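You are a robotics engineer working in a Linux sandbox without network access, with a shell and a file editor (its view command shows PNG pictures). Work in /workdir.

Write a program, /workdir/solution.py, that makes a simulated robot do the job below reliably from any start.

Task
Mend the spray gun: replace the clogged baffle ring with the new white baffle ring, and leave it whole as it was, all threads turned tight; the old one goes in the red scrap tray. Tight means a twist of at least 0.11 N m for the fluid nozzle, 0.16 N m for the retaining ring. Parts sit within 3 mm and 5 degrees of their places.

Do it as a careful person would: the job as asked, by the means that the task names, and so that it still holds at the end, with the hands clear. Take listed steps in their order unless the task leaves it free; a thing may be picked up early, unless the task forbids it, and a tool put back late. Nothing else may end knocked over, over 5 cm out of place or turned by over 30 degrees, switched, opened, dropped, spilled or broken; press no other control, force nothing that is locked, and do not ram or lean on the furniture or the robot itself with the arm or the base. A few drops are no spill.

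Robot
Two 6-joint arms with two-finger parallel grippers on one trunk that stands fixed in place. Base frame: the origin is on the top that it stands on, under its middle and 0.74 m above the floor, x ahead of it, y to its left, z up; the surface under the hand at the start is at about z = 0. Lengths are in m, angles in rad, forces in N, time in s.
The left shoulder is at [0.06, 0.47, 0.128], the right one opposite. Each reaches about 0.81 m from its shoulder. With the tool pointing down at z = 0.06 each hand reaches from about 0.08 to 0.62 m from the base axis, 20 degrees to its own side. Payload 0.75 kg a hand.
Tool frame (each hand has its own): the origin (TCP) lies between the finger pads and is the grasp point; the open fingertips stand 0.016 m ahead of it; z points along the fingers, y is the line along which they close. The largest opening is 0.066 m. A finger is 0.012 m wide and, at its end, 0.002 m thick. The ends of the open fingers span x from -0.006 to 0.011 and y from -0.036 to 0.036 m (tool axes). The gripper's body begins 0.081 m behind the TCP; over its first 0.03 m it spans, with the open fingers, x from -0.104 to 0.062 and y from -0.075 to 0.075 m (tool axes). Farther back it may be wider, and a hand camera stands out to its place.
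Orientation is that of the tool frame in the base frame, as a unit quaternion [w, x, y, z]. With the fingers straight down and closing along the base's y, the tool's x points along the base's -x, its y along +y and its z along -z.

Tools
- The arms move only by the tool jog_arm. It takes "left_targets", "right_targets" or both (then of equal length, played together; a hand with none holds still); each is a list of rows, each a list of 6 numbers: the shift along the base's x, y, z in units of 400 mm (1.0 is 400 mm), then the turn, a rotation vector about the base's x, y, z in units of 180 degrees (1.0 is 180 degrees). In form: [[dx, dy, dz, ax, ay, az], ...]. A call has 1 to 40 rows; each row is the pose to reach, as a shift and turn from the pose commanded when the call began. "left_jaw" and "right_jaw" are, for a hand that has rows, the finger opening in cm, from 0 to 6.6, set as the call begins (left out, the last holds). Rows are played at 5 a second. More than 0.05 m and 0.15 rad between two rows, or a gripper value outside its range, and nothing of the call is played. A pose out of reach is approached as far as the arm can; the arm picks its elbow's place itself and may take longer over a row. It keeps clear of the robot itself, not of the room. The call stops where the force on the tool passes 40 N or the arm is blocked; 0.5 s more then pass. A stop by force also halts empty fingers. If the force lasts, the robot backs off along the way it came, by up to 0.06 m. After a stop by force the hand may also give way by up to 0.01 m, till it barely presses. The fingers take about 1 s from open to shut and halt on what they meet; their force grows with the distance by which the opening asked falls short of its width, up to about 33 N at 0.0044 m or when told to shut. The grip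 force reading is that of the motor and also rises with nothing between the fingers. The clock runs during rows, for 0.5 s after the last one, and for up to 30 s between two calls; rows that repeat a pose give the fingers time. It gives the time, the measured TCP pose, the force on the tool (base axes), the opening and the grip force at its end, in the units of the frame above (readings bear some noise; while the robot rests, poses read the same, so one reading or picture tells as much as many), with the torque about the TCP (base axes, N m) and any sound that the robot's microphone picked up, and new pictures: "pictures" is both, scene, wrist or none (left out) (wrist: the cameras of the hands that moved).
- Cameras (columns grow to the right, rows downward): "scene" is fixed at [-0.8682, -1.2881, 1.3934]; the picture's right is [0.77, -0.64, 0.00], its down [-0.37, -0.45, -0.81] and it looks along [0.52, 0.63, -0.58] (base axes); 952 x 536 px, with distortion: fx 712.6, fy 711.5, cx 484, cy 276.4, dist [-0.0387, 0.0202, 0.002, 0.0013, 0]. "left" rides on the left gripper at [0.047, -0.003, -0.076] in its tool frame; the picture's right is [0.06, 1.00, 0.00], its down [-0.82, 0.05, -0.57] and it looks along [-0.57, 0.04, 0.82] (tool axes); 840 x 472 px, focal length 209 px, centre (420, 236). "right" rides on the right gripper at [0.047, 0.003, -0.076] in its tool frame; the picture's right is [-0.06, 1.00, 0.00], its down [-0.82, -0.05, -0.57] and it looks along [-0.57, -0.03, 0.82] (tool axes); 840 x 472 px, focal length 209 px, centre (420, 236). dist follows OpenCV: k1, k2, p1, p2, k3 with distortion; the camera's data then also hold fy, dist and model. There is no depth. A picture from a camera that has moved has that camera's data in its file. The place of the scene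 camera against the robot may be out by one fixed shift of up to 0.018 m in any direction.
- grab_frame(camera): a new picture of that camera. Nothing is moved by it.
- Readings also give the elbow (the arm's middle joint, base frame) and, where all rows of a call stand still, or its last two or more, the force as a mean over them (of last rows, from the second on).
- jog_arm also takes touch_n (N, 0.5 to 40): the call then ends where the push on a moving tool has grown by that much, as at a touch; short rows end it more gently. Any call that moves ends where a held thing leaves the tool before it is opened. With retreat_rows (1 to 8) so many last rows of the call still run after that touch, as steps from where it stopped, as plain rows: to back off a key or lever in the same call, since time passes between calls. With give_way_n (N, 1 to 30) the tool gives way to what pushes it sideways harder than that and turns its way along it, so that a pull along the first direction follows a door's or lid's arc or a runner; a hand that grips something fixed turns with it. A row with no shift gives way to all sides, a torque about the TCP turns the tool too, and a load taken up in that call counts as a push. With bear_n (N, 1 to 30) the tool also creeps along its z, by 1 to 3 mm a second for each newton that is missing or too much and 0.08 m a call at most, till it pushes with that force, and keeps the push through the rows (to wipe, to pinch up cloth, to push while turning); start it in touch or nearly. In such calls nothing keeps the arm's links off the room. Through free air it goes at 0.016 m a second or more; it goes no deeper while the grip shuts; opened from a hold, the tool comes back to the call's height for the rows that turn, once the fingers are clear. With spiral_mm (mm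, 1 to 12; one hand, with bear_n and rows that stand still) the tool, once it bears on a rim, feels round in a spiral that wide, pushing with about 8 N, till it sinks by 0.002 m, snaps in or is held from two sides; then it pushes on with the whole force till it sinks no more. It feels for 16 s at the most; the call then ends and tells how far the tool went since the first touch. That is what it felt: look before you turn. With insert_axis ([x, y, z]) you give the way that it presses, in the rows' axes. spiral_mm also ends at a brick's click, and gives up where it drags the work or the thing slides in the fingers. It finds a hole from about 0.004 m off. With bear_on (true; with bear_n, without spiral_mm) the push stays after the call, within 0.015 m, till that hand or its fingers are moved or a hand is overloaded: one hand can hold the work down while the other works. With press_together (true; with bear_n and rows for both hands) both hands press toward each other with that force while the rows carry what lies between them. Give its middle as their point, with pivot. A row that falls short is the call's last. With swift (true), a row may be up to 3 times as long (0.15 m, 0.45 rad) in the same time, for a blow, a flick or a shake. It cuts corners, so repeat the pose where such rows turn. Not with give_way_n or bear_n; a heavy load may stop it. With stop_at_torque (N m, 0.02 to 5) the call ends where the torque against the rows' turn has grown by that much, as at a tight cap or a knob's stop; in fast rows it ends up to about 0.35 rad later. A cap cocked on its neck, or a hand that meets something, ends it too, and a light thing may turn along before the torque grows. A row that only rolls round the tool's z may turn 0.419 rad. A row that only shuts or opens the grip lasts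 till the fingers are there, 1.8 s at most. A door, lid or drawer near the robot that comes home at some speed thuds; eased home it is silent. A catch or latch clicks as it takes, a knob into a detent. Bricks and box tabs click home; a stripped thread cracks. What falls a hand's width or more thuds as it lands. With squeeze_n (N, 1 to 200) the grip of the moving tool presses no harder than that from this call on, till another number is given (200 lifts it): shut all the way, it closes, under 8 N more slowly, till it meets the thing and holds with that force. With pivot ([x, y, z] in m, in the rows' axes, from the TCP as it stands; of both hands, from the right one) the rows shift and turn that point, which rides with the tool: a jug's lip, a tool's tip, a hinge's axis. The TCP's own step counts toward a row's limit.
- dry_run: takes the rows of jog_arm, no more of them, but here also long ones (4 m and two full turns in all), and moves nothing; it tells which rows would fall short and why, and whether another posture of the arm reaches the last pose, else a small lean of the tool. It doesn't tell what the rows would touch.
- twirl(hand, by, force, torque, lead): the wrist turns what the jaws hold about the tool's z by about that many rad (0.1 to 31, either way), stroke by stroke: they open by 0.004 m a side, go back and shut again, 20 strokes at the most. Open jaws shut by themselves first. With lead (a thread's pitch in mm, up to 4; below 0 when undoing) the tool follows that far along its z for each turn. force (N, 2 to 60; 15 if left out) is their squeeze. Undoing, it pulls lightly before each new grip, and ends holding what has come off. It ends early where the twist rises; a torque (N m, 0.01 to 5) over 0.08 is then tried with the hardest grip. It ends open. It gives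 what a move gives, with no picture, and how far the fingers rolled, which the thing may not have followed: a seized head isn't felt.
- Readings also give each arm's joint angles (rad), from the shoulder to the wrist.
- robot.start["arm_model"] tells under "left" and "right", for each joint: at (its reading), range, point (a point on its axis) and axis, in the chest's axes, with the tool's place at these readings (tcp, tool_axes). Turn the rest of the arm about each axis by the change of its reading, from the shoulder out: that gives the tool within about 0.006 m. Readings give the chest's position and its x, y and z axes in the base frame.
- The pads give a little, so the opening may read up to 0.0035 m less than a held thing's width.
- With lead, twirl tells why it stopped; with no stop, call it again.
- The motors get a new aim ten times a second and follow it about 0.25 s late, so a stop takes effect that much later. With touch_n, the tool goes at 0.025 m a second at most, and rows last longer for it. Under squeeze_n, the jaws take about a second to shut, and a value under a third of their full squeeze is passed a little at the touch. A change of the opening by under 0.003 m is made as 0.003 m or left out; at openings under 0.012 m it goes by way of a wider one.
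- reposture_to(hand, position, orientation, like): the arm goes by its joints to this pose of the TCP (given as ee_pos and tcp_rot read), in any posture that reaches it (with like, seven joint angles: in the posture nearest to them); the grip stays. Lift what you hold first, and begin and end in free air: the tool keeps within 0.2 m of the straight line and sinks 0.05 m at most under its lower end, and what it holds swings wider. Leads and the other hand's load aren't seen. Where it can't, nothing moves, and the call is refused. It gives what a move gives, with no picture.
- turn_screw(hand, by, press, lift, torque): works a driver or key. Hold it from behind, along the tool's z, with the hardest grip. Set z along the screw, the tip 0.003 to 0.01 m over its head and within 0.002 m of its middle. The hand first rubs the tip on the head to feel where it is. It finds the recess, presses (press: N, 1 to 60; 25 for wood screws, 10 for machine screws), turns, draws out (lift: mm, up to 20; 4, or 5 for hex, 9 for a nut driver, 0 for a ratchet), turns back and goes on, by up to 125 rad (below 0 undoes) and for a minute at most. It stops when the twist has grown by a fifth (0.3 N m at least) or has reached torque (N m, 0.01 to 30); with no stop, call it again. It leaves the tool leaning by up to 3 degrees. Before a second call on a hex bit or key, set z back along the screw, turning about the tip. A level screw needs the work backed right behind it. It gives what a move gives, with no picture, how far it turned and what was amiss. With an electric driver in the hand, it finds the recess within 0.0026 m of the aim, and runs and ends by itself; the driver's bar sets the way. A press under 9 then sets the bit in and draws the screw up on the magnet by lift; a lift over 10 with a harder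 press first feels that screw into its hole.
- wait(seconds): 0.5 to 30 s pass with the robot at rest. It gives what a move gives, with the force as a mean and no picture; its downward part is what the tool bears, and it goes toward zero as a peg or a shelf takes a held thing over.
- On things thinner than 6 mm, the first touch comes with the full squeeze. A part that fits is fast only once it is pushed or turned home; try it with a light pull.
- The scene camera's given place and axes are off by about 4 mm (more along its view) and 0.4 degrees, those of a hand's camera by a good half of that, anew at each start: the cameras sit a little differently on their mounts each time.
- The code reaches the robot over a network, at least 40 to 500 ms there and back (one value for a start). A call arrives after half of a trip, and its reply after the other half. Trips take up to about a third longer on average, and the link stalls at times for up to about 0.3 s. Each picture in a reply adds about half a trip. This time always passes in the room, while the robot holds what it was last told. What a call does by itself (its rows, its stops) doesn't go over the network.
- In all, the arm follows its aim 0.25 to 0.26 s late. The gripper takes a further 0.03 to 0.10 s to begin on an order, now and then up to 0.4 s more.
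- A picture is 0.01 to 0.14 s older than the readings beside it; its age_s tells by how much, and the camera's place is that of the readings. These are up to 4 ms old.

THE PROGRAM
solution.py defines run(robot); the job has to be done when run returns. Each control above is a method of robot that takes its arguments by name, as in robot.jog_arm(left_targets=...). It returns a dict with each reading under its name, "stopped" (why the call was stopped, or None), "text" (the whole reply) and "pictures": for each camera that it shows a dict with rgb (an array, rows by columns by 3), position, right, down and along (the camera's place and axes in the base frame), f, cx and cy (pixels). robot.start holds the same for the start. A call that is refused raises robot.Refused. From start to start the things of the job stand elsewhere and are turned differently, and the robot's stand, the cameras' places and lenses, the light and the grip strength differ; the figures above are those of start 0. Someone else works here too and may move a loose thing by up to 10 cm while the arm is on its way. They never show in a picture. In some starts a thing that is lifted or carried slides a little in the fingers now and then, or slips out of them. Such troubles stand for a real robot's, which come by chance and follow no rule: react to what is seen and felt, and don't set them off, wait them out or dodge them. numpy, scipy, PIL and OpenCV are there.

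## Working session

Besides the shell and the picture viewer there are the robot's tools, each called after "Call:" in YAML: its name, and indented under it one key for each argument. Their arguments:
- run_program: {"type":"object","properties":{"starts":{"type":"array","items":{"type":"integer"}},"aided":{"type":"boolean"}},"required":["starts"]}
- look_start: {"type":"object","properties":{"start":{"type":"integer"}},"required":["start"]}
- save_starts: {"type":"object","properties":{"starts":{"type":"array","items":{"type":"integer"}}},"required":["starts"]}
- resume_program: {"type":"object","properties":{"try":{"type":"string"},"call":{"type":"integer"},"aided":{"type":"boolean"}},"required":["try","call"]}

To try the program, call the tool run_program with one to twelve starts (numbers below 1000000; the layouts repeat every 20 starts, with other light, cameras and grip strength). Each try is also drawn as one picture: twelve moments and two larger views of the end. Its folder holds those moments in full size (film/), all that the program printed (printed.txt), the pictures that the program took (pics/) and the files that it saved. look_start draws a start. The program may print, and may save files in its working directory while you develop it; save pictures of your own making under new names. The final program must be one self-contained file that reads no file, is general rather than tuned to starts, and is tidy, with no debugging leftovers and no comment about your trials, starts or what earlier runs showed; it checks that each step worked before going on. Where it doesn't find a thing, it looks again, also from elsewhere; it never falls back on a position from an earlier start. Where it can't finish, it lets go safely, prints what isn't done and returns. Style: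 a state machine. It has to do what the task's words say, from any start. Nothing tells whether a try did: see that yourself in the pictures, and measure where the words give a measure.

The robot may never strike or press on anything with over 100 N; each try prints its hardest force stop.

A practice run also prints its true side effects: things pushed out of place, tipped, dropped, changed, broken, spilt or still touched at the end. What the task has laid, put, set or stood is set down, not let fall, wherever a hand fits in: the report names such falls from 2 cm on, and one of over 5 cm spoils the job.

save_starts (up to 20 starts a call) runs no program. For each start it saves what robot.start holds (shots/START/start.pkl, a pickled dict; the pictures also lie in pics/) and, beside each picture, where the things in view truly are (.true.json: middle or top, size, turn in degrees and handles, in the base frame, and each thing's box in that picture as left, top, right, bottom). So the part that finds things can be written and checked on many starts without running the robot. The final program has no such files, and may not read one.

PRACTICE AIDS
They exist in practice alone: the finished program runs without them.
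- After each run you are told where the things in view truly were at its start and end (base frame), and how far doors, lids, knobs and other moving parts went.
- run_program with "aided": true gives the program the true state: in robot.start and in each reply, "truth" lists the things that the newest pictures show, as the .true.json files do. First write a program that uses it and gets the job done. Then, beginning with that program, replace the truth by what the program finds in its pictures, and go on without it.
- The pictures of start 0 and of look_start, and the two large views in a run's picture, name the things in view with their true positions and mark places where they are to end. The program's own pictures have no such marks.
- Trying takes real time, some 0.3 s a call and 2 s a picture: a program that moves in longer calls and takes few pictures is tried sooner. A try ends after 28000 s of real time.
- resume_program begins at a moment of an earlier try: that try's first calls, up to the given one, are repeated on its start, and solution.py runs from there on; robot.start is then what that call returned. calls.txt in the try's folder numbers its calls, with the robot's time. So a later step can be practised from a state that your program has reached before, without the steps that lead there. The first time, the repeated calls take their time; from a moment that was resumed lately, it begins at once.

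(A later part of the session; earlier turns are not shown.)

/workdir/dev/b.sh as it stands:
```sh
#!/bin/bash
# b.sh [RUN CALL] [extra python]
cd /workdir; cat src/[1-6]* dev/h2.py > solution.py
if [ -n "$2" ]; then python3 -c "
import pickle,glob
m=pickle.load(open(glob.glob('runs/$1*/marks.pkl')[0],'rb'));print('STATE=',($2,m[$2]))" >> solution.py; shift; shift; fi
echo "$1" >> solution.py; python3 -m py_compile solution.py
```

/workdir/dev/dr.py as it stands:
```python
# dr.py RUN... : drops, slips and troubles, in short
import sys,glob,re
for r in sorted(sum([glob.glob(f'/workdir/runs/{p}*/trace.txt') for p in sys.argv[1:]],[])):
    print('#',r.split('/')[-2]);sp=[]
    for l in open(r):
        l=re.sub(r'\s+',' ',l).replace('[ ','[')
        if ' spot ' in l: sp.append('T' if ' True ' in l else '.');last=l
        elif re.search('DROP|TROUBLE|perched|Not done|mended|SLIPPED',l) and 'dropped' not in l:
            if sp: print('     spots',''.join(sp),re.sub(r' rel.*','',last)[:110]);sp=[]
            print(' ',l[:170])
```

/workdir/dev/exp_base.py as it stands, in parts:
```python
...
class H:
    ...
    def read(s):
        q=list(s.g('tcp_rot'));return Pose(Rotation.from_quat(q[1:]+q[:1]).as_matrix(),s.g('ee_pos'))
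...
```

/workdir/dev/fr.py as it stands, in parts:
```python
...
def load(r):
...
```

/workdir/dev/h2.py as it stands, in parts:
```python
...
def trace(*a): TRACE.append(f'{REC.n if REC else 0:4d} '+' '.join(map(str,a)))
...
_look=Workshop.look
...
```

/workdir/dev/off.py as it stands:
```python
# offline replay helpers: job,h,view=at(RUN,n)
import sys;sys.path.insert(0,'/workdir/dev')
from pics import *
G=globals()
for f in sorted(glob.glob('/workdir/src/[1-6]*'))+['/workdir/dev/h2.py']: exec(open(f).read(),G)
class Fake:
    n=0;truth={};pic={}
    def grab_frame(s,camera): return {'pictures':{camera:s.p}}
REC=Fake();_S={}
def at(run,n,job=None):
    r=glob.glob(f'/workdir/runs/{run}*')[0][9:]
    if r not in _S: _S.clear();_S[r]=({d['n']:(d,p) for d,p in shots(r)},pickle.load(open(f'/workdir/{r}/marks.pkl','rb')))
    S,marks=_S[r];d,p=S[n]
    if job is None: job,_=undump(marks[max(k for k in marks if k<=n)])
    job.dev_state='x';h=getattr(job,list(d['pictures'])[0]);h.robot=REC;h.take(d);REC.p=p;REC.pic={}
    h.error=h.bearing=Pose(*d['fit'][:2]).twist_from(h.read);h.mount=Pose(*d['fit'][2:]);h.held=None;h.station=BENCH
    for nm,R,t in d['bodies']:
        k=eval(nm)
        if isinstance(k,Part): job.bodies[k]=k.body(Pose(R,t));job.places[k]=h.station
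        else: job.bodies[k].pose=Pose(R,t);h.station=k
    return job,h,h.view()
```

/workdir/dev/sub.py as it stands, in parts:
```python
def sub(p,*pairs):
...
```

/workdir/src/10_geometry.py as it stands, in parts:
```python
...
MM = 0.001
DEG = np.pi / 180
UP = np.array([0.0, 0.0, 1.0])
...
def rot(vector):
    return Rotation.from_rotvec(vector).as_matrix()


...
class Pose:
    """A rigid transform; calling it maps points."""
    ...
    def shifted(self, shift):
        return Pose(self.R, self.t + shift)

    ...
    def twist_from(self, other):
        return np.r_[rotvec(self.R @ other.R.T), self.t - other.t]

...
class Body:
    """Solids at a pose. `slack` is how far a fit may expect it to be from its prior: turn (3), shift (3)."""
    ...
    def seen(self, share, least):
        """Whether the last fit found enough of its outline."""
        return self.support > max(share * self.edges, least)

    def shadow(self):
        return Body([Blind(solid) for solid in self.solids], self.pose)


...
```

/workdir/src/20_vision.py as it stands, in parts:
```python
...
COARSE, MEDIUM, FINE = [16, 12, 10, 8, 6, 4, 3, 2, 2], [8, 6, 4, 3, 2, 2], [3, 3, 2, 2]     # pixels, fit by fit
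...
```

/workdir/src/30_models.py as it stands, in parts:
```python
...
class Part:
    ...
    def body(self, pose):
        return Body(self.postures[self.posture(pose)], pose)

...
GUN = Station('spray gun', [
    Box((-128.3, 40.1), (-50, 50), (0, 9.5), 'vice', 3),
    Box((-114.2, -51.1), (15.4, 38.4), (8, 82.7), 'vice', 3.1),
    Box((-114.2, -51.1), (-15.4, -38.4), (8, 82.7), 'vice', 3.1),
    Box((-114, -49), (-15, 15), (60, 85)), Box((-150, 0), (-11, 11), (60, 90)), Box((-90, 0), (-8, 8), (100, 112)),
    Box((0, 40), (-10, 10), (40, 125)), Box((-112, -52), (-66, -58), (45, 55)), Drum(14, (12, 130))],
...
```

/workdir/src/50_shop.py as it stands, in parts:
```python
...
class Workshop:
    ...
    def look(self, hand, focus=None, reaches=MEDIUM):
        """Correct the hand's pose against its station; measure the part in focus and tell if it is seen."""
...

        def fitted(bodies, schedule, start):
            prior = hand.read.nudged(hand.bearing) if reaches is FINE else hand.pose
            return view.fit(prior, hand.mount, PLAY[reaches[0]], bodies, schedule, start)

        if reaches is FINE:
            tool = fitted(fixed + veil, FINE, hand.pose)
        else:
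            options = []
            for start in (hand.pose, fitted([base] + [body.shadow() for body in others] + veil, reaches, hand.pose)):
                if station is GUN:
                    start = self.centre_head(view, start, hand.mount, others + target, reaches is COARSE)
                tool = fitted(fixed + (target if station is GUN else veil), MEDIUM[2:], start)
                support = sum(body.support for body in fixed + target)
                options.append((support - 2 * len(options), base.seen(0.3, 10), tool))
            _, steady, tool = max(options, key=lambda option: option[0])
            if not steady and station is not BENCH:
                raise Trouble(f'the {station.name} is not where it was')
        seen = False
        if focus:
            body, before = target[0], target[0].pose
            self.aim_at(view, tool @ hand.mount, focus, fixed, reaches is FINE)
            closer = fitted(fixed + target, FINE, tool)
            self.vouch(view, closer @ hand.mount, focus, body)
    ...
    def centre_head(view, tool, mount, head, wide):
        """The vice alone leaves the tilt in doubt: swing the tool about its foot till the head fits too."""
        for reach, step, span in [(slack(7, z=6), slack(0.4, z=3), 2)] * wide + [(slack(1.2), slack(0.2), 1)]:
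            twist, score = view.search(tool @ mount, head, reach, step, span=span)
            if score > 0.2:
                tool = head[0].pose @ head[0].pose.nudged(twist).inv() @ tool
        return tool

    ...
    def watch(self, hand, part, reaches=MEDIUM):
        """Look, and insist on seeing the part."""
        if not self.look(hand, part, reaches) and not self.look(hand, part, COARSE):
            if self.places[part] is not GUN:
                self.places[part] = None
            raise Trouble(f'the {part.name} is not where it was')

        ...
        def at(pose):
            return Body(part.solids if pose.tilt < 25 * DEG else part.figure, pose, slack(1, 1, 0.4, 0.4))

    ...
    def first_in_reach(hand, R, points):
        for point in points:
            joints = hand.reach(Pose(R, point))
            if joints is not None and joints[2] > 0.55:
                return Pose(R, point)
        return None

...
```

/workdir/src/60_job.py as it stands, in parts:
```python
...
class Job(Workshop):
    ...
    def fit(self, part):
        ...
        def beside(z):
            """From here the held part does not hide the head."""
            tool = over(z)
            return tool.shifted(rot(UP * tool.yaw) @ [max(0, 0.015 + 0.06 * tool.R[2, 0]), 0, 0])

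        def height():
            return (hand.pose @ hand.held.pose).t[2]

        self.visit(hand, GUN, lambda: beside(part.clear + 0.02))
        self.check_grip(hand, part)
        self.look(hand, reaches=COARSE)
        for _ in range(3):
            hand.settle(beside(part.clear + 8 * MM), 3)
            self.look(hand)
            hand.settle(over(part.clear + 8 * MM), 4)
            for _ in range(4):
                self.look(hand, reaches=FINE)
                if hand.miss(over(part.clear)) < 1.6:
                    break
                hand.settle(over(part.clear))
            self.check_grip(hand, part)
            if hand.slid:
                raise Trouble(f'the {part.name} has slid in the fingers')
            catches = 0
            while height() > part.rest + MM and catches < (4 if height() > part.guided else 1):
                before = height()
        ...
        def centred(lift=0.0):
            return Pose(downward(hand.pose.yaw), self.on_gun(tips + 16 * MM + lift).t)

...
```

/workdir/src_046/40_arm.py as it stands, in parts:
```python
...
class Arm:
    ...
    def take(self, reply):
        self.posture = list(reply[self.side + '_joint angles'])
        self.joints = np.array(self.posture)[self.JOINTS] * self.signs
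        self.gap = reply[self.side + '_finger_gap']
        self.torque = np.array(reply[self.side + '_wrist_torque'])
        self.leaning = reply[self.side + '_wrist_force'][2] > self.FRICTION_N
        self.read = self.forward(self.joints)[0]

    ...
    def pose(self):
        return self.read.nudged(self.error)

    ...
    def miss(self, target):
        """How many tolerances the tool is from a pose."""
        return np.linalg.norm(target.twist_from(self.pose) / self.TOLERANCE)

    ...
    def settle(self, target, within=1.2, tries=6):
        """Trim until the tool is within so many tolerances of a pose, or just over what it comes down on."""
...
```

View /workdir/v/a.png

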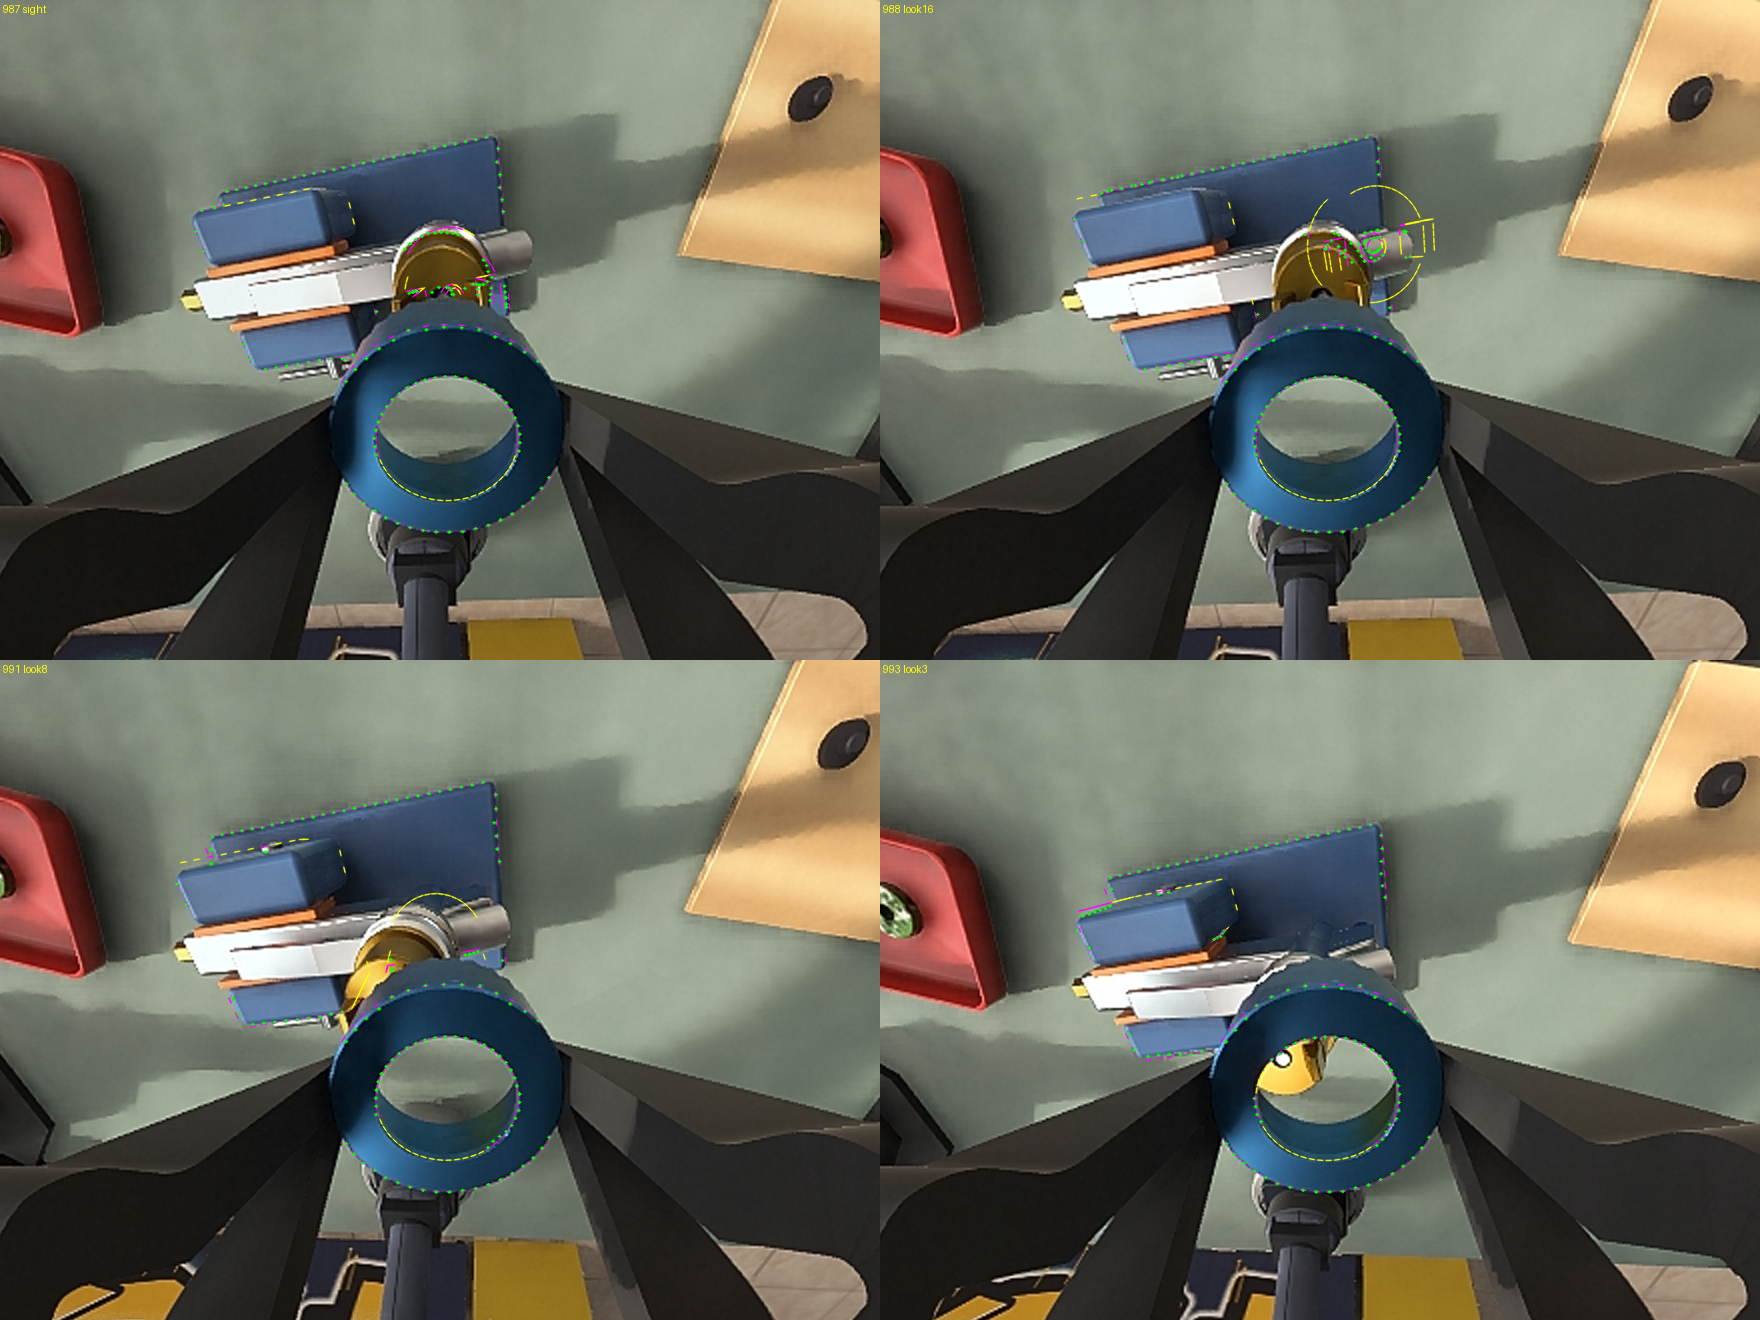

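```bash
cd /workdir; python3 - <<'E'
import re,glob,collections,numpy as np
R=collections.defaultdict(list)
for f in sorted(glob.glob('runs/0[345]*/trace.txt')):
    st=None
    for l in open(f):
        if ' == ' in l: st=l.split(' == ')[1].strip()
        m=re.match(r' *(\d+) r look(16|8)  rel\[.*?\] h\S+ (GUN.*?) \| held',l)
        if m and st and st.startswith('fit'):
            p=re.findall(r'([A-Z]{3})(\d+)/(\d+)',m[3]);s=sum(int(a) for n,a,b in p if n!='GUN');e=sum(int(b) for n,a,b in p if n!='GUN')
            R[st,m[2]].append((s/max(e,1),s,e,f[5:-10],m[1]))
for k,v in sorted(R.items()):
    v.sort();print(k,len(v),'median %.2f'%np.median([x[0] for x in v]),'edges pct',np.percentile([x[2] for x in v],[0,10,50]),[(x[1],x[2],x[3][:3]+x[3][9:],x[4]) for x in v[:5]])
E
```

```text
('fit the cap', '16') 48 median 0.82 edges pct [  0.   34.4 102.5] [(0, 0, '03815', '676'), (0, 0, '0386', '957'), (78, 105, '042851', '661'), (75, 100, '04029', '706'), (78, 104, '0431011', '685')]
('fit the cap', '8') 51 median 0.84 edges pct [ 0.  0. 90.] [(0, 0, '0313', '645'), (0, 0, '03815', '683'), (0, 0, '0386', '729'), (0, 0, '0386', '789'), (0, 0, '0386', '837')]
('fit the new baffle', '16') 48 median 0.85 edges pct [11.  23.9 48.5] [(6, 11, '0304', '338'), (32, 49, '04029', '390'), (33, 49, '03914', '350'), (28, 41, '0431009', '338'), (19, 26, '03812', '313')]
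('fit the new baffle', '8') 48 median 0.79 edges pct [ 0.  20.7 41. ] [(0, 0, '0386', '379'), (22, 42, '04019', '349'), (24, 42, '04029', '392'), (25, 39, '0431012', '348'), (29, 44, '0431009', '341')]
('fit the nozzle', '16') 47 median 0.92 edges pct [ 39.   59.6 117. ] [(28, 40, '03815', '376'), (84, 104, '0532046', '379'), (100, 116, '04017', '371'), (101, 117, '0532030', '603'), (58, 66, '0302', '394')]
('fit the nozzle', '8') 48 median 0.92 edges pct [ 21.  34. 110.] [(23, 30, '03815', '378'), (17, 21, '03815', '429'), (77, 95, '0532046', '381'), (89, 108, '04017', '374'), (99, 120, '0532022', '604')]
('fit the ring', '16') 47 median 0.85 edges pct [ 9.  15.6 30. ] [(13, 111, '0431013', '753'), (16, 104, '0431011', '755'), (17, 106, '0462005', '787'), (24, 113, '0532049', '988'), (21, 35, '042851', '718')]
('fit the ring', '8') 56 median 0.85 edges pct [13.  15.5 21.5] [(0, 18, '0532049', '991'), (1, 15, '0532049', '1044'), (15, 59, '0532049', '1103'), (15, 25, '042851', '721'), (21, 34, '0431013', '755')]
```

```bash
cd /workdir; for x in "043_start1013 753" "043_start1011 755" "046_start2005 787"; do set -- $x; awk -v n=$2 '$1>=n-1 && $1<=n+5' runs/$1/trace.txt | cut -c1-190; echo; done; awk '$1>=375 && $1<=385' runs/038_start6/trace.txt | cut -c1-190;  awk '$1>=675 && $1<=686' runs/038_start15/trace.txt | cut -c1-190; grep -hE "look8  rel.*GUN[0-9/]+ \| held" runs/04*/trace.txt runs/05*/trace.txt | wc -l
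```

```text
 752 r sight spray gun True [193.7 -73.7] -106 err[-3.5  1.7 -0.   0.   0.   0. ] rel[ -4.  -19.9 237.4] h164  | held[ -3.6 -16.2 215. ] tl[-1.   0.2] in[ 2.8 -0.  22.5] 53/81 true [185. -77
 753 r look16  rel[ -2.1 -19.5 237.6] h164 GUN46/55 NOZ4/16 CAP9/95 | held[ -1.9 -15.9 215.1] tl[-0.7  0.5] in[ 2.7 -0.  22.6] 51/81 true [185. -77.] z215 y-57 t0
 755 r look8  rel[  0.1 -21.8 223.8] h165 GUN41/59 CAP21/34 | held[ -0.2 -18.2 201.3] tl[0.5 0.3] in[ 2.6 -0.  22.6] 51/81 true [183. -77.] z202 y-57 t1
 757 r look3  rel[  2.1  -3.7 223.3] h165 GUN47/71 CAP18/18 | held[  2.    0.3 201. ] tl[-0.2 -0.4] in[ 2.9 -0.1 22.4] 57/80 true [200. -83.] z202 y-57 t1

 754 r sight spray gun True [279.5 -39.5] -91 err[1.8 0.7 0.  0.  0.  0.4] rel[ -4.4 -22.6 238.9] h179  | held[ -4.1 -17.8 212.3] tl[-0.9 -2.6] in[ 3.8 -0.1 26.8] 56/83 true [254. -27.] z211
 755 r look16  rel[ -1.6 -20.8 238.5] h179 GUN48/55 NOZ5/16 CAP11/88 | held[ -1.7 -16.2 211.8] tl[-0.1 -2.1] in[ 3.8 -0.1 26.8] 55/83 true [254. -27.] z211 y-44 t2
 757 r look8  rel[  1.4 -17.2 227.7] h179 GUN59/72 CAP17/17 | held[  1.3 -13.9 200.7] tl[-0.1  0.4] in[ 3.6 -0.1 26.9] 57/83 true [257. -30.] z201 y-45 t0
 760 r look3  rel[ -0.   -2.8 227.4] h179 GUN58/74 CAP14/14 | held[ -0.4   0.4 200.4] tl[0.4 0.5] in[ 3.6 -0.1 26.9] 56/83 true [271. -29.] z200 y-44 t1

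 786 r sight spray gun True [153.1 -31.4] -115 err[-1.7  0.7  0.   0.   0.   0.7] rel[ -5.9 -19.1 234.6] h150  | held[ -5.4 -15.6 212.7] tl[-0.9  0.3] in[ 2.9 -0.1 22.1] 54/82 true [144. -23
 787 r look16  rel[ -1.8 -18.3 234.6] h150 GUN33/56 NOZ6/16 CAP11/90 | held[ -1.7 -14.9 212.6] tl[0.  0.5] in[ 2.9 -0.1 22.1] 54/82 true [144. -23.] z214 y-65 t1
 789 r look8  rel[ -1.2 -20.4 222.9] h150 GUN38/63 CAP19/25 | held[ -0.8 -17.3 200.8] tl[-0.5  1.3] in[ 2.7 -0.1 22.1] 56/82 true [142. -23.] z202 y-65 t1
 792 r look3  rel[ -0.1  -5.2 223.4] h150 GUN40/70 CAP14/14 | held[  0.3  -1.5 201.7] tl[-0.5 -0.4] in[ 3.  -0.1 21.9] 57/82 true [156. -31.] z202 y-65 t1

 375 r look16  rel[-10.1 -11.9 205.8] h-176 GUN43/54 NEC14/16 | held[-12.2  -5.5 187.5] tl[-0.3 -0.7] in[ 1.3 -0.1 19.5] 107/112 true [258.  28.] z186 y34 t0
 379 r look8  rel[  1.1  -6.6 191.7] h180 GUN38/57 | held[ -0.5  -0.2 173.1] tl[-0.6 -0.4] in[ 1.3 -0.1 19.7] 104/110 true [261.  14.] z172 y30 t1
 385 r look3  rel[  1.   -6.7 186.6] h179 GUN36/58 NEC1/2 | held[ -0.4  -0.4 168. ] tl[-0.9 -0.2] in[ 1.3 -0.1 19.7] 98/111 true [261.  14.] z167 y30 t1
 675 r sight spray gun True [225.2  56.9] -145 err[ 2.4  4.1 -0.   0.   0.   6.3] rel[  5.8   8.1 231.7] h-55  | held[  5.9   1.3 205.7] tl[-0.1  0.2] in[-4.2 -0.1 26.6] 71/76 y5.8 true [218
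 676 r look16  rel[  6.1   4.6 232.6] h-56 GUN31/44 | held[  6.2  -1.8 206.5] tl[-0.3 -0.6] in[-4.2 -0.1 26.5] 71/76 y5.0 true [218.  51.] z206 y-138 t1
 683 r look8  rel[  0.5   6.7 214.6] h-62 GUN36/44 | held[ -0.2   0.3 188.6] tl[-0.2 -0.5] in[-4.4 -0.1 26.4] 66/70 y-0.8 true [225.  53.] z188 y-143 t1
0
```

```bash
cd /workdir; python3 - <<'E'
import sys;sys.path.insert(0,'/workdir/dev')
from sub import sub
sub('src/50_shop.py',
(("""            options = []
            for start in (hand.pose,""","""            _, steady, tool ="""),
"""            starts = [hand.pose, fitted([base] + [body.shadow() for body in others] + veil, reaches, hand.pose)]
            if station is GUN:
                starts[:0] = [self.centre_head(view, start, hand.mount, others + target, reaches is COARSE)
                              for start in starts]
            options = []
            for start in starts[:3]:
                tool = fitted(fixed + (target if station is GUN else veil), MEDIUM[2:], start)
                merit = sum(body.support - 0.3 * body.edges for body in fixed + target)
                options.append((merit - 2 * len(options), base.seen(0.3, 10), tool))
"""))
sub('src/60_job.py',
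("""            return tool.shifted(rot(UP * tool.yaw) @ [max(0, 0.015 + 0.06 * tool.R[2, 0]), 0, 0])
""","""            way = rot(UP * tool.yaw) @ [max(0, part.radius + 5 * MM + 0.06 * tool.R[2, 0]), 0, 0]
            return self.first_in_reach(hand, tool.R, [tool.t + way, tool.t + way / 2]) or tool
"""))
E
cat > dev/t21.py <<'E'
# t21.py RUNS : replay coarse/medium looks at the gun; list those that differ from the record
exec(open('/workdir/dev/off.py').read())
from multiprocessing import Pool
cv2.setNumThreads(1)
def work(r):
    at(r,[d['n'] for d in pickle.load(open(f'/workdir/runs/{r}/log.pkl','rb')) if d.get('tag')][0]);(S,marks),=_S.values();out=[];prev={}
    for n in sorted(S):
        d,p=S[n]
        if 'fit' not in d: continue
        side=list(d['pictures'])[0];last=prev.get(side);prev[side]=d
        if not(d['tag'].strip()=='look16' or d['tag'].strip()=='look8' and d['held']) or not any(b[0]=='GUN' for b in d['bodies']) or not last or not any(b[0]=='GUN' for b in last['bodies']): continue
        job,h,v=at(r,n);rec=h.pose
        for k in list(job.places):
            if job.places[k] is not GUN or not any(eval(b[0]) is k for b in d['bodies']): job.places[k]=None
        for b in d['bodies']:
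            if b[0]!='GUN': job.places[eval(b[0])]=GUN
        h.take(last);e=Pose(*last['fit'][:2]).twist_from(h.read);h.take(d);h.error=h.bearing=e;h.station=GUN
        if d['held']:
            h.part=eval(d['held'][0]);h.held=Body(h.part.solids,Pose(*d['held'][1:]),h.GIVE);h.held.prior=h.held.pose
        f=d.get('focus')
        try: ok=_look(job,h,f and eval(f),COARSE if '16' in d['tag'] else MEDIUM)
        except Trouble: ok='FAIL'
        t=h.pose.twist_from(rec);out.append((r,n,d['tag'],f,bool(d['held']),ok,round(np.linalg.norm(t[:3])/DEG,1),round(np.linalg.norm(t[3:])/MM,1)))
    return out
runs=[x.split('/')[-1] for a in sys.argv[1:] for x in sorted(glob.glob(f'/workdir/runs/{a}*'))]
R=sum(Pool(2,maxtasksperchild=1).map(work,runs,chunksize=1),[]);print(len(R),np.percentile([x[7] for x in R],[50,90,99]))
for x in R:
    if x[7]>1.5 or x[5]=='FAIL' or x[3] and not x[5]: print(x)
E
time timeout 560 python3 dev/t21.py 043 053_start2049 053_start2030
```

```text
multiprocessing.pool.RemoteTraceback: 
"""
Traceback (most recent call last):
  File "/workdir/dev/t21.py", line 6, in work
    at(r,[d['n'] for d in pickle.load(open(f'/workdir/runs/{r}/log.pkl','rb')) if d.get('tag')][0]);(S,marks),=_S.values();out=[];prev={}
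    ~~^^^^^^^^^^^^^^^^^^^^^^^^^^^^^^^^^^^^^^^^^^^^^^^^^^^^^^^^^^^^^^^^^^^^^^^^^^^^^^^^^^^^^^^^^^^^^
  File "<string>", line 20, in at
KeyError: <__main__.Station object at 0x7fd9935dd400>
"""

The above exception was the direct cause of the following exception:

Traceback (most recent call last):
  File "/workdir/dev/t21.py", line 26, in <module>
    R=sum(Pool(2,maxtasksperchild=1).map(work,runs,chunksize=1),[]);print(len(R),np.percentile([x[7] for x in R],[50,90,99]))
          ~~~~~~~~~~~~~~~~~~~~~~~~~~~~~~^^^^^^^^^^^^^^^^^^^^^^^
KeyError: <__main__.Station object at 0x7fd993331fd0>

real	0m25.285s
user	0m45.162s
sys	0m3.258s
```

```bash
cd /workdir; sed -i "s/if d.get('tag')\]\[0\])/if d.get('tag')][-1])/; s/if 'fit' not in d: continue/if 'fit' not in d or d['state']=='find the things': continue/" dev/t21.py; time timeout 560 python3 dev/t21.py 043 053_start2049 053_start2030 2>&1 | tail -30
```

```text
198 [0.  0.1 1.5]
('053_start2049', 988, 'look16', None, True, False, np.float64(6.3), np.float64(26.0))
('053_start2049', 1044, 'look8', None, True, False, np.float64(1.6), np.float64(6.3))
real	0m52.020s
user	1m35.701s
sys	0m3.359s
```

```bash
cd /workdir; grep -l 'does not get around' runs/0[45]*/trace.txt; awk '$1>=1395 && $1<=1441' runs/053_start2049/trace.txt | cut -c1-190 | tail -22; n=$(grep -m1 'does not get around' runs/046_start2007/trace.txt | awk '{print $1}'); awk -v n=$n '$1>=n-32 && $1<=n' runs/046_start2007/trace.txt | cut -c1-190 | tail -9
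```

```text
runs/046_start2007/trace.txt
runs/053_start2049/trace.txt
1426 r look8 True rel[ -0.8   0.5 163.7] h-80 GUN40/41 NOZ11/13 CAP71/73 RIN39/52 | ring[  0.1  -0.  140.1] true [210. -21.] z141 y22 t0
1428 r look8 True rel[ -0.5   0.5 163. ] h-140 GUN53/71 NOZ13/16 CAP69/88 RIN32/52 | ring[  0.2  -0.  139.9] true [210. -21.] z141 y22 t0
1433 r look3 True rel[  0.1   0.5 163.6] h-141 GUN54/72 NOZ15/16 CAP72/88 RIN32/51 | ring[  0.2  -0.  139.8] true [210. -21.] z141 y22 t0
1439 r look3 True rel[ -0.1   0.4 163.9] h-140 GUN53/72 NOZ12/16 CAP71/88 RIN29/51 | ring[  0.2  -0.  139.9] true [210. -21.] z141 y22 t0
1440 r look3 True rel[ -1.1   0.8 164.1] h-140 GUN56/74 NOZ14/16 CAP70/88 RIN33/53 | ring[  0.2   0.1 140. ] true [210. -21.] z141 y22 t0
1440 TROUBLE tighten the ring : the right hand does not get around the retaining ring
1440 Setback: the right hand does not get around the retaining ring
 894 r look8 True rel[  0.1  -0.4 161.8] h-74 GUN45/58 NOZ16/16 CAP74/89 RIN38/49 | ring[  0.1   0.1 140. ] true [148. -79.] z141 y-16 t0
 896 r look8 True rel[  0.8  -0.6 160.4] h-134 GUN36/47 NOZ10/13 CAP75/89 RIN32/51 | ring[  0.1   0.2 140. ] true [148. -79.] z141 y-16 t0
 898 r look3 True rel[ -0.9  -0.1 160.6] h-134 GUN36/47 NOZ10/13 CAP75/89 RIN34/53 | ring[  0.1   0.2 140. ] true [148. -79.] z141 y-16 t0
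 900 r look3 True rel[  0.7   0.1 160.7] h-134 GUN39/47 NOZ11/13 CAP77/89 RIN32/51 | ring[  0.1   0.2 140.1] true [148. -79.] z141 y-16 t0
 907 r look3 True rel[  1.2   1.1 161.7] h-134 GUN35/48 NOZ13/15 CAP74/89 RIN32/49 | ring[  0.1   0.2 140.1] true [148. -79.] z141 y-16 t0
 907 TROUBLE tighten the ring : the right hand does not get around the retaining ring
 907 Setback: the right hand does not get around the retaining ring
```

```bash
cd /workdir; python3 - <<'E'
import sys;sys.path.insert(0,'/workdir/dev')
from sub import sub
sub('src/60_job.py',
("""        for _ in range(3):
            hand.settle(centred())
            self.watch(hand, part, FINE)
            if hand.miss(centred()) < 1.8:
                break
        if hand.miss(centred()) > 4:
""","""        for tolerance in np.linspace(1.8, 4, 6):
            hand.settle(centred())
            self.watch(hand, part, FINE)
            if hand.miss(centred()) < tolerance:
                break
        else:
"""))
E
python3 dev/dr.py 053_start2030 | cut -c1-150; awk '$1>=318 && $1<=372' runs/053_start2030/trace.txt | cut -c1-200 | tail -22; awk '$1>=745 && $1<=784' runs/053_start2041/trace.txt | cut -c1-200 | tail -12
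```

```text
# 053_start2030
   150 TROUBLE take off the cap : row 6 (right hand): the held thing left the tool; the commanded pose is no 
   275 DROP fluid nozzle [229.3 -228. 239.4] 
     spots ...TTT  313 r spot fluid nozzle True [348.5 -229.7 9.8] t90 a-90 true [348. -237.] z-3 y-1 t90
   349 TROUBLE take off the nozzle : the right arm cannot reach [0.2 -0.3 0. ] 
     spots TT  381 r spot fluid nozzle True [220.7 -317.9 16. ] t0 a0 true [218. -319.] z8 y-58 t0
   405 DROP clogged baffle ring [231.1 -141.2 192. ] 
   469 DROP white baffle ring [223.5 -257.4 213.2] 
     spots TTTTTT  510 r spot white baffle ring True [219.9 -260. 18.7] t0 a0 true [220. -261.] z14 y-72 t0
   915 DROP retaining ring [253.7 -418.8 170.9] 
     spots TT  935 r spot retaining ring True [255.6 -417.9 18. ] t0 a0 true [255. -418.] z8 y-177 t0
  1218 The spray gun is mended. 
 322 r look16  rel[ 347.9 -233.7   80.7] h75 
 324 r look16 True rel[ 348.  -237.4   81.1] h75 NOZ24/41 | nozzle[ 345.4 -223.6    9.8] true [ 348. -237.] z-3 y-1 t90
 326 r look8 True rel[ 343.3 -237.    40.3] h72 NOZ30/39 | nozzle[ 345.8 -224.5    9.8] true [ 348. -237.] z-3 y-1 t90
 328 r look8 True rel[ 344.1 -236.9   29.4] h73 NOZ31/37 | nozzle[ 346.  -225.4    9.8] true [ 348. -237.] z-3 y-1 t90
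 331 r look8 True rel[ 343.7 -238.7   19.2] h73 NOZ32/37 | nozzle[ 346.1 -226.     9.8] true [ 348. -237.] z-3 y-1 t90
 338 grip fluid nozzle 18.4
 344 r sight parts board True [ 222.9 -337.9] -75 err[ 0.6  1.4 -0.   0.   0.  -0.8] rel[-29.5 -13.9 200.7] h180  | held[-30.  -19.2 183.9] tl[ 8.4 40.9] in[-4.7  0.2 16.9] 19/21 true [ 203. -314.] z1
 346 r look16  rel[-15.9  -7.7  83.6] h179 BOA38/38 | held[-13.1  -1.   66.6] tl[-0.9  5.1] in[-5.2  0.3 17.7] 22/23 true [ 220. -324.] z60 y76 t11
 347 r look16 True rel[-17.4  -6.8  84. ] h178 BOA38/38 CAP44/44 | held[-14.4  -0.3  66.9] tl[-1.4  5.6] in[-5.3  0.3 17.8] 22/23 true [ 220. -324.] z60 y76 t11 | cap[33.4 -0.1  8. ] y71.7 true [ 232.
 348 r look16 True rel[-18.5  -7.1  83.9] h178 BOA38/38 RIN62/83 | held[-15.4  -0.6  66.8] tl[-1.7  5.5] in[-5.3  0.3 17.8] 22/23 true [ 220. -324.] z60 y76 t11 | ring[86.   3.6  7.6] true [ 251. -420
 349 r look16 False rel[-17.1  -6.7  84. ] h178 BOA38/38 NEW6/6 | held[-14.2  -0.3  66.9] tl[-1.2  5.6] in[-5.3  0.3 17.7] 22/23 true [ 220. -324.] z60 y76 t11 | ring[-75.9  20.1  14.4] y0.0 true [ 22
 349 TROUBLE take off the nozzle : the right arm cannot reach [ 0.2 -0.3  0. ]
 349 Setback: the right arm cannot reach [ 0.2 -0.3  0. ]
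 355 == unscrew the nozzle
 355 == take off the nozzle
 357 r sight parts board True [ 224.2 -338.1] -75 err[ 0.6  0.6 -0.   0.   0.  -0.2] rel[-24.5   6.7 202.2] h45  | held[-27.3  10.9 185.2] tl[ 20.6 -34.3] in[-5.   0.3 17. ] 17/22 true [ 221. -316.] z
 359 r look16  rel[-23.2   8.7  86.6] h44 BOA37/37 | held[-20.5   2.1  69.8] tl[ 4.3 -3.3] in[-5.1  0.4 17.5] 22/23 true [ 218. -321.] z63 y-59 t10
 360 r look16 True rel[-22.5   8.9  86.4] h44 BOA37/37 CAP74/87 | held[-19.9   2.2  69.5] tl[ 4.3 -3.2] in[-5.1  0.4 17.6] 22/23 true [ 218. -321.] z63 y-59 t10 | cap[33.6 -0.4  8. ] y72.2 true [ 232.
 361 r look16 True rel[-24.1   8.8  86.7] h44 BOA37/37 RIN75/96 | held[-21.3   2.1  69.9] tl[ 3.9 -3.3] in[-5.1  0.4 17.5] 21/23 true [ 218. -321.] z63 y-59 t10 | ring[85.9  3.6  7.6] true [ 251. -420
 362 r look16 False rel[-23.2   8.7  86.6] h44 BOA37/37 | held[-20.5   2.1  69.8] tl[ 4.2 -3.3] in[-5.1  0.4 17.6] 22/23 true [ 218. -321.] z63 y-59 t10 | ring[-75.9  20.1  14.4] y0.0 true [ 220. -262
 364 r look8  rel[-23.1   7.4  40.1] h45 BOA39/39 | held[-19.9   1.1  23.2] tl[ 2.7 -4.2] in[-5.1  0.4 17.6] 22/23 true [ 216. -322.] z15 y-57 t13
 367 r look3  rel[-24.6   8.5  31.7] h45 BOA41/41 | held[-21.3   2.1  14.8] tl[ 2.7 -3.9] in[-5.1  0.4 17.6] 22/23 true [ 217. -320.] z8 y-58 t8
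 750 Setback: dropped
 755 == fit the cap
 759 r sight spray gun True [221.5  -9.1] -71 err[-0.6  0.1  0.   0.   0.  -1.1] rel[  0.4   2.2 216.2] h15 
 764 r spot air cap False [ 201.6 -178.2  228.7] t6 a67 true [ 225. -309.] z0 y122 t95 rel[ 197.7 -181.8   99.1] h0 CAP8/14
 769 r spot air cap True [ 229.8 -307.8   22.7] t96 a-154 true [ 225. -309.] z0 y122 t95 rel[ 201.3 -279.5  103. ] h0 CAP14/40
 774 r spot air cap True [ 227.1 -307.5   22.7] t96 a-156 true [ 225. -309.] z0 y122 t95 rel[ 227.6 -309.6   99.8] h90 CAP9/46
 777 r sight parts board True [ 189.1 -278.9] -54 err[-0.  -0.  -0.   0.   0.   0.4] rel[ 43.8  11.1 198.8] h-155 
 780 r look16 True rel[43.8 10.2 87.1] h-155 BOA50/50 CAP44/59 | cap[48.6 28.1 24.5] y-10.1 true [ 225. -309.] z0 y122 t95
 782 r look8 True rel[44.3  8.  49.8] h-155 BOA47/47 CAP40/60 | cap[48.1 28.4 24.4] y-10.2 true [ 225. -309.] z0 y122 t95
 783 MOVED brass air cap [-4.  9.  0.] tilt 97
 783 TROUBLE fit the cap :  row 4 (right hand): the force on the tool passed its limit at 41 N (the re
 783 Setback: the right arm was stopped: stopped in row 4 (right hand): the force on the tool passed its limit at 41 N (the readings are from after the stop); the commanded pose is now the measured on
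```

```bash
cd /workdir; grep ' == ' runs/053_start2028/trace.txt | head -6; grep ' == ' runs/053_start2022/trace.txt | sed -n 17,26p;  grep ' == ' runs/053_start2046/trace.txt | sed -n 1,30p; dev/b.sh 053_start2028 217 'TROUBLES=3;STOP="take off the cap"'
```

```text
   0 == find the things
  26 == unscrew the ring
  88 == take off the ring
 120 == unscrew the ring
 120 == take off the ring
 217 == unscrew the ring
 628 == tighten the nozzle
 840 == fit the cap
 895 == fit the ring
 922 == fit the cap
 922 == fit the ring
1090 == fit the cap
1090 == fit the ring
1258 == fit the cap
1258 == fit the ring
1426 == fit the cap
   0 == find the things
  26 == unscrew the ring
  84 == take off the ring
 129 == take off the cap
 171 == unscrew the nozzle
 215 == take off the nozzle
 253 == scrap the old baffle
 289 == fit the new baffle
 353 == align the new baffle
 354 == fit the nozzle
 407 == tighten the nozzle
 601 == fit the cap
 637 == fit the cap
 711 == fit the ring
 739 == fit the cap
 739 == fit the ring
 856 == align the cap
 857 == tighten the ring
1083 == check the cap
1086 == check the tray
1092 == clear the hands
```

Call:
resume_program:
  try: "runs/053_start2028"
  call: 217
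  aided: true

```text
start 2028: the program ran to its end; ended at 1170 s after 385 calls; force stops 0; side effects: none; picture: runs/054_start2028/film.png
truly, at the start (base frame, m): spray gun vice middle [0.234, -0.01, 0.083], turned -106.0 degrees; white baffle ring middle [0.236, -0.205, 0.019], turned -74.0 degrees; brass air cap middle [0.226, -0.065, 0.173], turned -106.0 degrees; fluid nozzle middle [0.226, -0.065, 0.167], turned -106.0 degrees; retaining ring middle [0.226, -0.065, 0.149], turned -106.0 degrees; red scrap tray inside top [0.224, 0.24, 0.004], turned -82.0 degrees; spray gun leaflet middle [0.461, -0.146, 0.133], turned -96.0 degrees; gun parts board middle [0.237, -0.282, 0.011], turned -74.0 degrees; red scrap tray middle [0.224, 0.24, 0.014], turned -82.0 degrees
truly, at the end (base frame, m): spray gun vice middle [0.234, -0.01, 0.083], turned -106.0 degrees; white baffle ring middle [0.239, -0.2, 0.019], turned -71.0 degrees; brass air cap middle [0.226, -0.064, 0.173], turned -106.0 degrees; fluid nozzle middle [0.226, -0.065, 0.167], turned -106.0 degrees; retaining ring middle [0.265, -0.355, 0.02], turned 85.0 degrees; clogged baffle ring middle [0.226, -0.065, 0.15], turned -106.0 degrees; red scrap tray inside top [0.224, 0.24, 0.004], turned -82.0 degrees; gun parts board middle [0.242, -0.278, 0.011], turned -73.0 degrees; spray gun leaflet middle [0.461, -0.146, 0.133], turned -96.0 degrees; red scrap tray middle [0.224, 0.24, 0.014], turned -82.0 degrees; label feeder middle [0.231, -0.545, -0.192], turned -90.0 degrees
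truly, parts that move: first print browser page turns from -55 (shut) to 55 (open) degrees: -44 at the start, -44 to -44 on the way, -44 at the end
 318 TROUBLE take off the ring :  row 5 (right hand): the held thing left the tool; the commanded pose is no
 345 MOVED retaining ring [-26.  47.   0.] tilt 180
 348 TROUBLE take off the ring : the retaining ring is not where it was
END take off the cap 602 cpu 62
```

```bash
cd /workdir; python3 dev/dr.py 054_start2028 | cut -c1-150; grep -E 'sight parts|grip|MOVED' runs/054_start2028/trace.txt | cut -c1-120; dev/b.sh 053_start2022 922 'TROUBLES=3;STOP="align the cap"'
```

```text
# 054_start2028
     spots TTTT  295 r spot retaining ring True [252.8 -347.1 22. ] t180 a-90 true [256. -353.] z8 y56 t180
   318 TROUBLE take off the ring : row 5 (right hand): the held thing left the tool; the commanded pose is no 
     spots TT  338 r spot retaining ring True [260.2 -354.9 22. ] t180 a-90 true [263. -360.] z8 y46 t180
   348 TROUBLE take off the ring : the retaining ring is not where it was 
 236 r sight parts board True [ 242.7 -273.4] -80 err[-3.5 -0.2 -0.   0.   0.  -0.6] rel[ 77.9   2.4 198.7] h44 
 258 grip retaining ring 44.4
 262 r sight parts board True [ 239.3 -275. ] -80 err[-4.1  0.9 -0.1  0.   0.   0.1] rel[ 82.1  -1.4 198.9] h-47  | held
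 298 r sight parts board True [ 238.9 -275.4] -80 err[-4.   1.4  0.1  0.   0.   0.2] rel[ 74.1  -1.4 194.6] h60 
 315 grip retaining ring 45.2
 341 r sight parts board True [ 239.6 -273.5] -79 err[-3.8  1.1  0.   0.   0.  -0.1] rel[ 77.1  12.7 201.7] h60 
 345 MOVED retaining ring [-26.  47.   0.] tilt 180
 371 r sight parts board True [ 237.8 -274.4] -80 err[-3.6 -1.  -0.   0.   0.  -0.9] rel[ 26.1  -2.4 199.6] h45 
 390 grip retaining ring 46.0
 396 r sight parts board True [ 238. -275.] -80 err[-3.9  1.5 -0.1  0.   0.   0.5] rel[ 78.  -7. 197.] h-46  | held[ 70.
 430 r sight parts board True [ 242.9 -274. ] -79 err[-3.7  0.7  0.   0.   0.  -0.5] rel[ 84.8  -9.6 194.5] h133 
 454 grip retaining ring 45.2
 458 r sight parts board True [ 239.9 -276.3] -79 err[-4.2  1.4  0.   0.   0.   0.2] rel[ 80.9  -9.5 193.8] h-45  | held
 492 r sight parts board True [ 243.2 -273.8] -80 err[-3.8  0.6  0.   0.   0.  -0.2] rel[ 79.2   2.1 191.9] h60 
 511 grip retaining ring 46.0
 515 r sight parts board True [ 238.5 -275.3] -79 err[-3.9  1.5 -0.   0.   0.   0.8] rel[ 78.   -4.2 196.3] h-46  | held
 549 r sight parts board True [ 244.9 -274.1] -79 err[-4.   0.7  0.   0.   0.  -0.8] rel[ 87.9  -2.1 193.6] h-50 
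 567 grip retaining ring 45.2
 571 r sight parts board True [ 255.9 -269. ] -79 err[-2.4 -2.5  0.1  0.   0.  -1.3] rel[ 90.6  -5.9 197.2] h-32  | held
```

Call:
resume_program:
  try: "runs/053_start2022"
  call: 922
  aided: true

```text
start 2022: the program ran to its end; ended at 1599 s after 124 calls; force stops 0; side effects: none; picture: runs/055_start2022/film.png
truly, at the start (base frame, m): spray gun vice middle [0.15, -0.024, 0.083], turned -106.0 degrees; white baffle ring middle [0.266, -0.195, 0.019], turned -92.0 degrees; brass air cap middle [0.142, -0.079, 0.173], turned -106.0 degrees; retaining ring middle [0.142, -0.079, 0.149], turned -106.0 degrees; red scrap tray inside top [0.276, 0.223, 0.004], turned -129.0 degrees; spray gun leaflet middle [0.492, -0.141, 0.133], turned -103.0 degrees; gun parts board middle [0.243, -0.269, 0.011], turned -92.0 degrees; red scrap tray middle [0.276, 0.223, 0.014], turned -129.0 degrees
truly, at the end (base frame, m): spray gun vice middle [0.15, -0.024, 0.083], turned -106.0 degrees; white baffle ring middle [0.141, -0.078, 0.149], turned 164.0 degrees; brass air cap middle [0.142, -0.078, 0.172], turned -106.0 degrees; fluid nozzle middle [0.142, -0.079, 0.167], turned -42.0 degrees; retaining ring middle [0.142, -0.079, 0.154], turned 101.0 degrees; clogged baffle ring middle [0.275, 0.223, 0.009], turned 73.0 degrees; red scrap tray inside top [0.276, 0.223, 0.004], turned -129.0 degrees; gun parts board middle [0.243, -0.269, 0.011], turned -92.0 degrees; red scrap tray middle [0.276, 0.223, 0.014], turned -129.0 degrees; spray gun leaflet middle [0.493, -0.134, 0.133], turned -104.0 degrees

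END align the cap 1046 cpu 18
```

```bash
cd /workdir; dev/b.sh 053_start2046 354 'TROUBLES=9;PATIENCE=0
_visit=Workshop.visit
def _v2(self,hand,station,vantage):
    _visit(self,hand,station,vantage)
    if station is GUN and hand.held: raise Trouble("test")
Workshop.visit=_v2'
```

```text
(no output)
```

Call:
resume_program:
  try: "runs/053_start2046"
  call: 354
  aided: true

```text
start 2046: the program ran to its end; ended at 728 s after 48 calls; force stops 0; side effects: none; picture: runs/056_start2046/film.png
truly, at the start (base frame, m): spray gun vice middle [0.27, 0.071, 0.083], turned -104.0 degrees; white baffle ring middle [0.322, -0.11, 0.019], turned -104.0 degrees; brass air cap middle [0.264, 0.016, 0.173], turned -104.0 degrees; fluid nozzle middle [0.264, 0.016, 0.167], turned -104.0 degrees; retaining ring middle [0.264, 0.016, 0.149], turned -104.0 degrees; red scrap tray inside top [0.264, 0.339, 0.004], turned -72.0 degrees; gun parts board middle [0.285, -0.178, 0.011], turned -104.0 degrees; red scrap tray middle [0.264, 0.339, 0.014], turned -72.0 degrees; spray gun leaflet middle [0.517, 0.127, 0.133], turned -81.0 degrees
truly, at the end (base frame, m): spray gun vice middle [0.27, 0.071, 0.083], turned -104.0 degrees; white baffle ring middle [0.263, 0.017, 0.15], turned -104.0 degrees; brass air cap middle [0.263, -0.206, 0.027], turned -25.0 degrees; fluid nozzle middle [0.289, -0.16, 0.022], turned -147.0 degrees; retaining ring middle [0.266, -0.258, 0.02], turned 130.0 degrees; clogged baffle ring middle [0.265, 0.339, 0.009], turned -74.0 degrees; red scrap tray inside top [0.264, 0.339, 0.004], turned -72.0 degrees; red scrap tray middle [0.264, 0.339, 0.014], turned -72.0 degrees; first print browser page middle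 [0.363, -0.642, 0.553], turned to -44.0 degrees (shut -55.0, open 55.0); gun parts board middle [0.285, -0.179, 0.011], turned -104.0 degrees; second print browser page middle [0.346, -0.707, 0.553], turned to -36.0 degrees (shut -55.0, open 55.0); spray gun leaflet middle [0.517, 0.127, 0.133], turned -81.0 degrees
truly, parts that move: first print browser page turns from -55 (shut) to 55 (open) degrees: -44 at the start, -44 to -44 on the way, -44 at the end; second print browser page turns from -55 (shut) to 55 (open) degrees: -36 at the start, -36 to -36 on the way, -36 at the end
 379 TROUBLE fit the nozzle : test
 402 Not done: fit the nozzle, tighten the nozzle, fit the cap, fit the ring, align the cap, tighten the ring, check the cap, chec
END fit the nozzle 402 cpu 3
```

```bash
cd /workdir; dev/b.sh 053_start2046 354 'TROUBLES=9;PATIENCE=0
_visit=Workshop.visit
def _v2(self,hand,station,vantage):
    _visit(self,hand,station,vantage)
    if hand.held: raise Trouble("test")
Workshop.visit=_v2'
```

```text
(no output)
```

Call:
resume_program:
  try: "runs/053_start2046"
  call: 354
  aided: true

```text
start 2046: the program ran to its end; ended at 751 s after 57 calls; force stops 0; side effects: none; picture: runs/057_start2046/film.png
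truly, at the start (base frame, m): spray gun vice middle [0.27, 0.071, 0.083], turned -104.0 degrees; white baffle ring middle [0.322, -0.11, 0.019], turned -104.0 degrees; brass air cap middle [0.264, 0.016, 0.173], turned -104.0 degrees; fluid nozzle middle [0.264, 0.016, 0.167], turned -104.0 degrees; retaining ring middle [0.264, 0.016, 0.149], turned -104.0 degrees; red scrap tray inside top [0.264, 0.339, 0.004], turned -72.0 degrees; gun parts board middle [0.285, -0.178, 0.011], turned -104.0 degrees; red scrap tray middle [0.264, 0.339, 0.014], turned -72.0 degrees; spray gun leaflet middle [0.517, 0.127, 0.133], turned -81.0 degrees
truly, at the end (base frame, m): spray gun vice middle [0.27, 0.071, 0.083], turned -104.0 degrees; white baffle ring middle [0.263, 0.017, 0.15], turned -104.0 degrees; brass air cap middle [0.263, -0.206, 0.027], turned -25.0 degrees; fluid nozzle middle [0.291, -0.158, 0.022], turned 168.0 degrees; retaining ring middle [0.266, -0.258, 0.02], turned 130.0 degrees; clogged baffle ring middle [0.265, 0.339, 0.009], turned -74.0 degrees; red scrap tray inside top [0.264, 0.339, 0.004], turned -72.0 degrees; red scrap tray middle [0.264, 0.339, 0.014], turned -72.0 degrees; first print browser page middle [0.363, -0.642, 0.553], turned to -44.0 degrees (shut -55.0, open 55.0); gun parts board middle [0.285, -0.179, 0.011], turned -104.0 degrees; second print browser page middle [0.346, -0.707, 0.553], turned to -36.0 degrees (shut -55.0, open 55.0); spray gun leaflet middle [0.517, 0.127, 0.133], turned -81.0 degrees
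truly, parts that move: first print browser page turns from -55 (shut) to 55 (open) degrees: -44 at the start, -44 to -44 on the way, -44 at the end; second print browser page turns from -55 (shut) to 55 (open) degrees: -36 at the start, -36 to -36 on the way, -36 at the end
 383 TROUBLE fit the nozzle : test
 411 Not done: fit the nozzle, tighten the nozzle, fit the cap, fit the ring, align the cap, tighten the ring, check the cap, chec
END fit the nozzle 411 cpu 2
```

```bash
cd /workdir; rm -rf src_057; cp -r src src_057; dev/b.sh 'TROUBLES=14'; df -h . | tail -1; du -sh runs
```

```text
/dev/vda        252G   13G   69G  16% /
11G	runs
```

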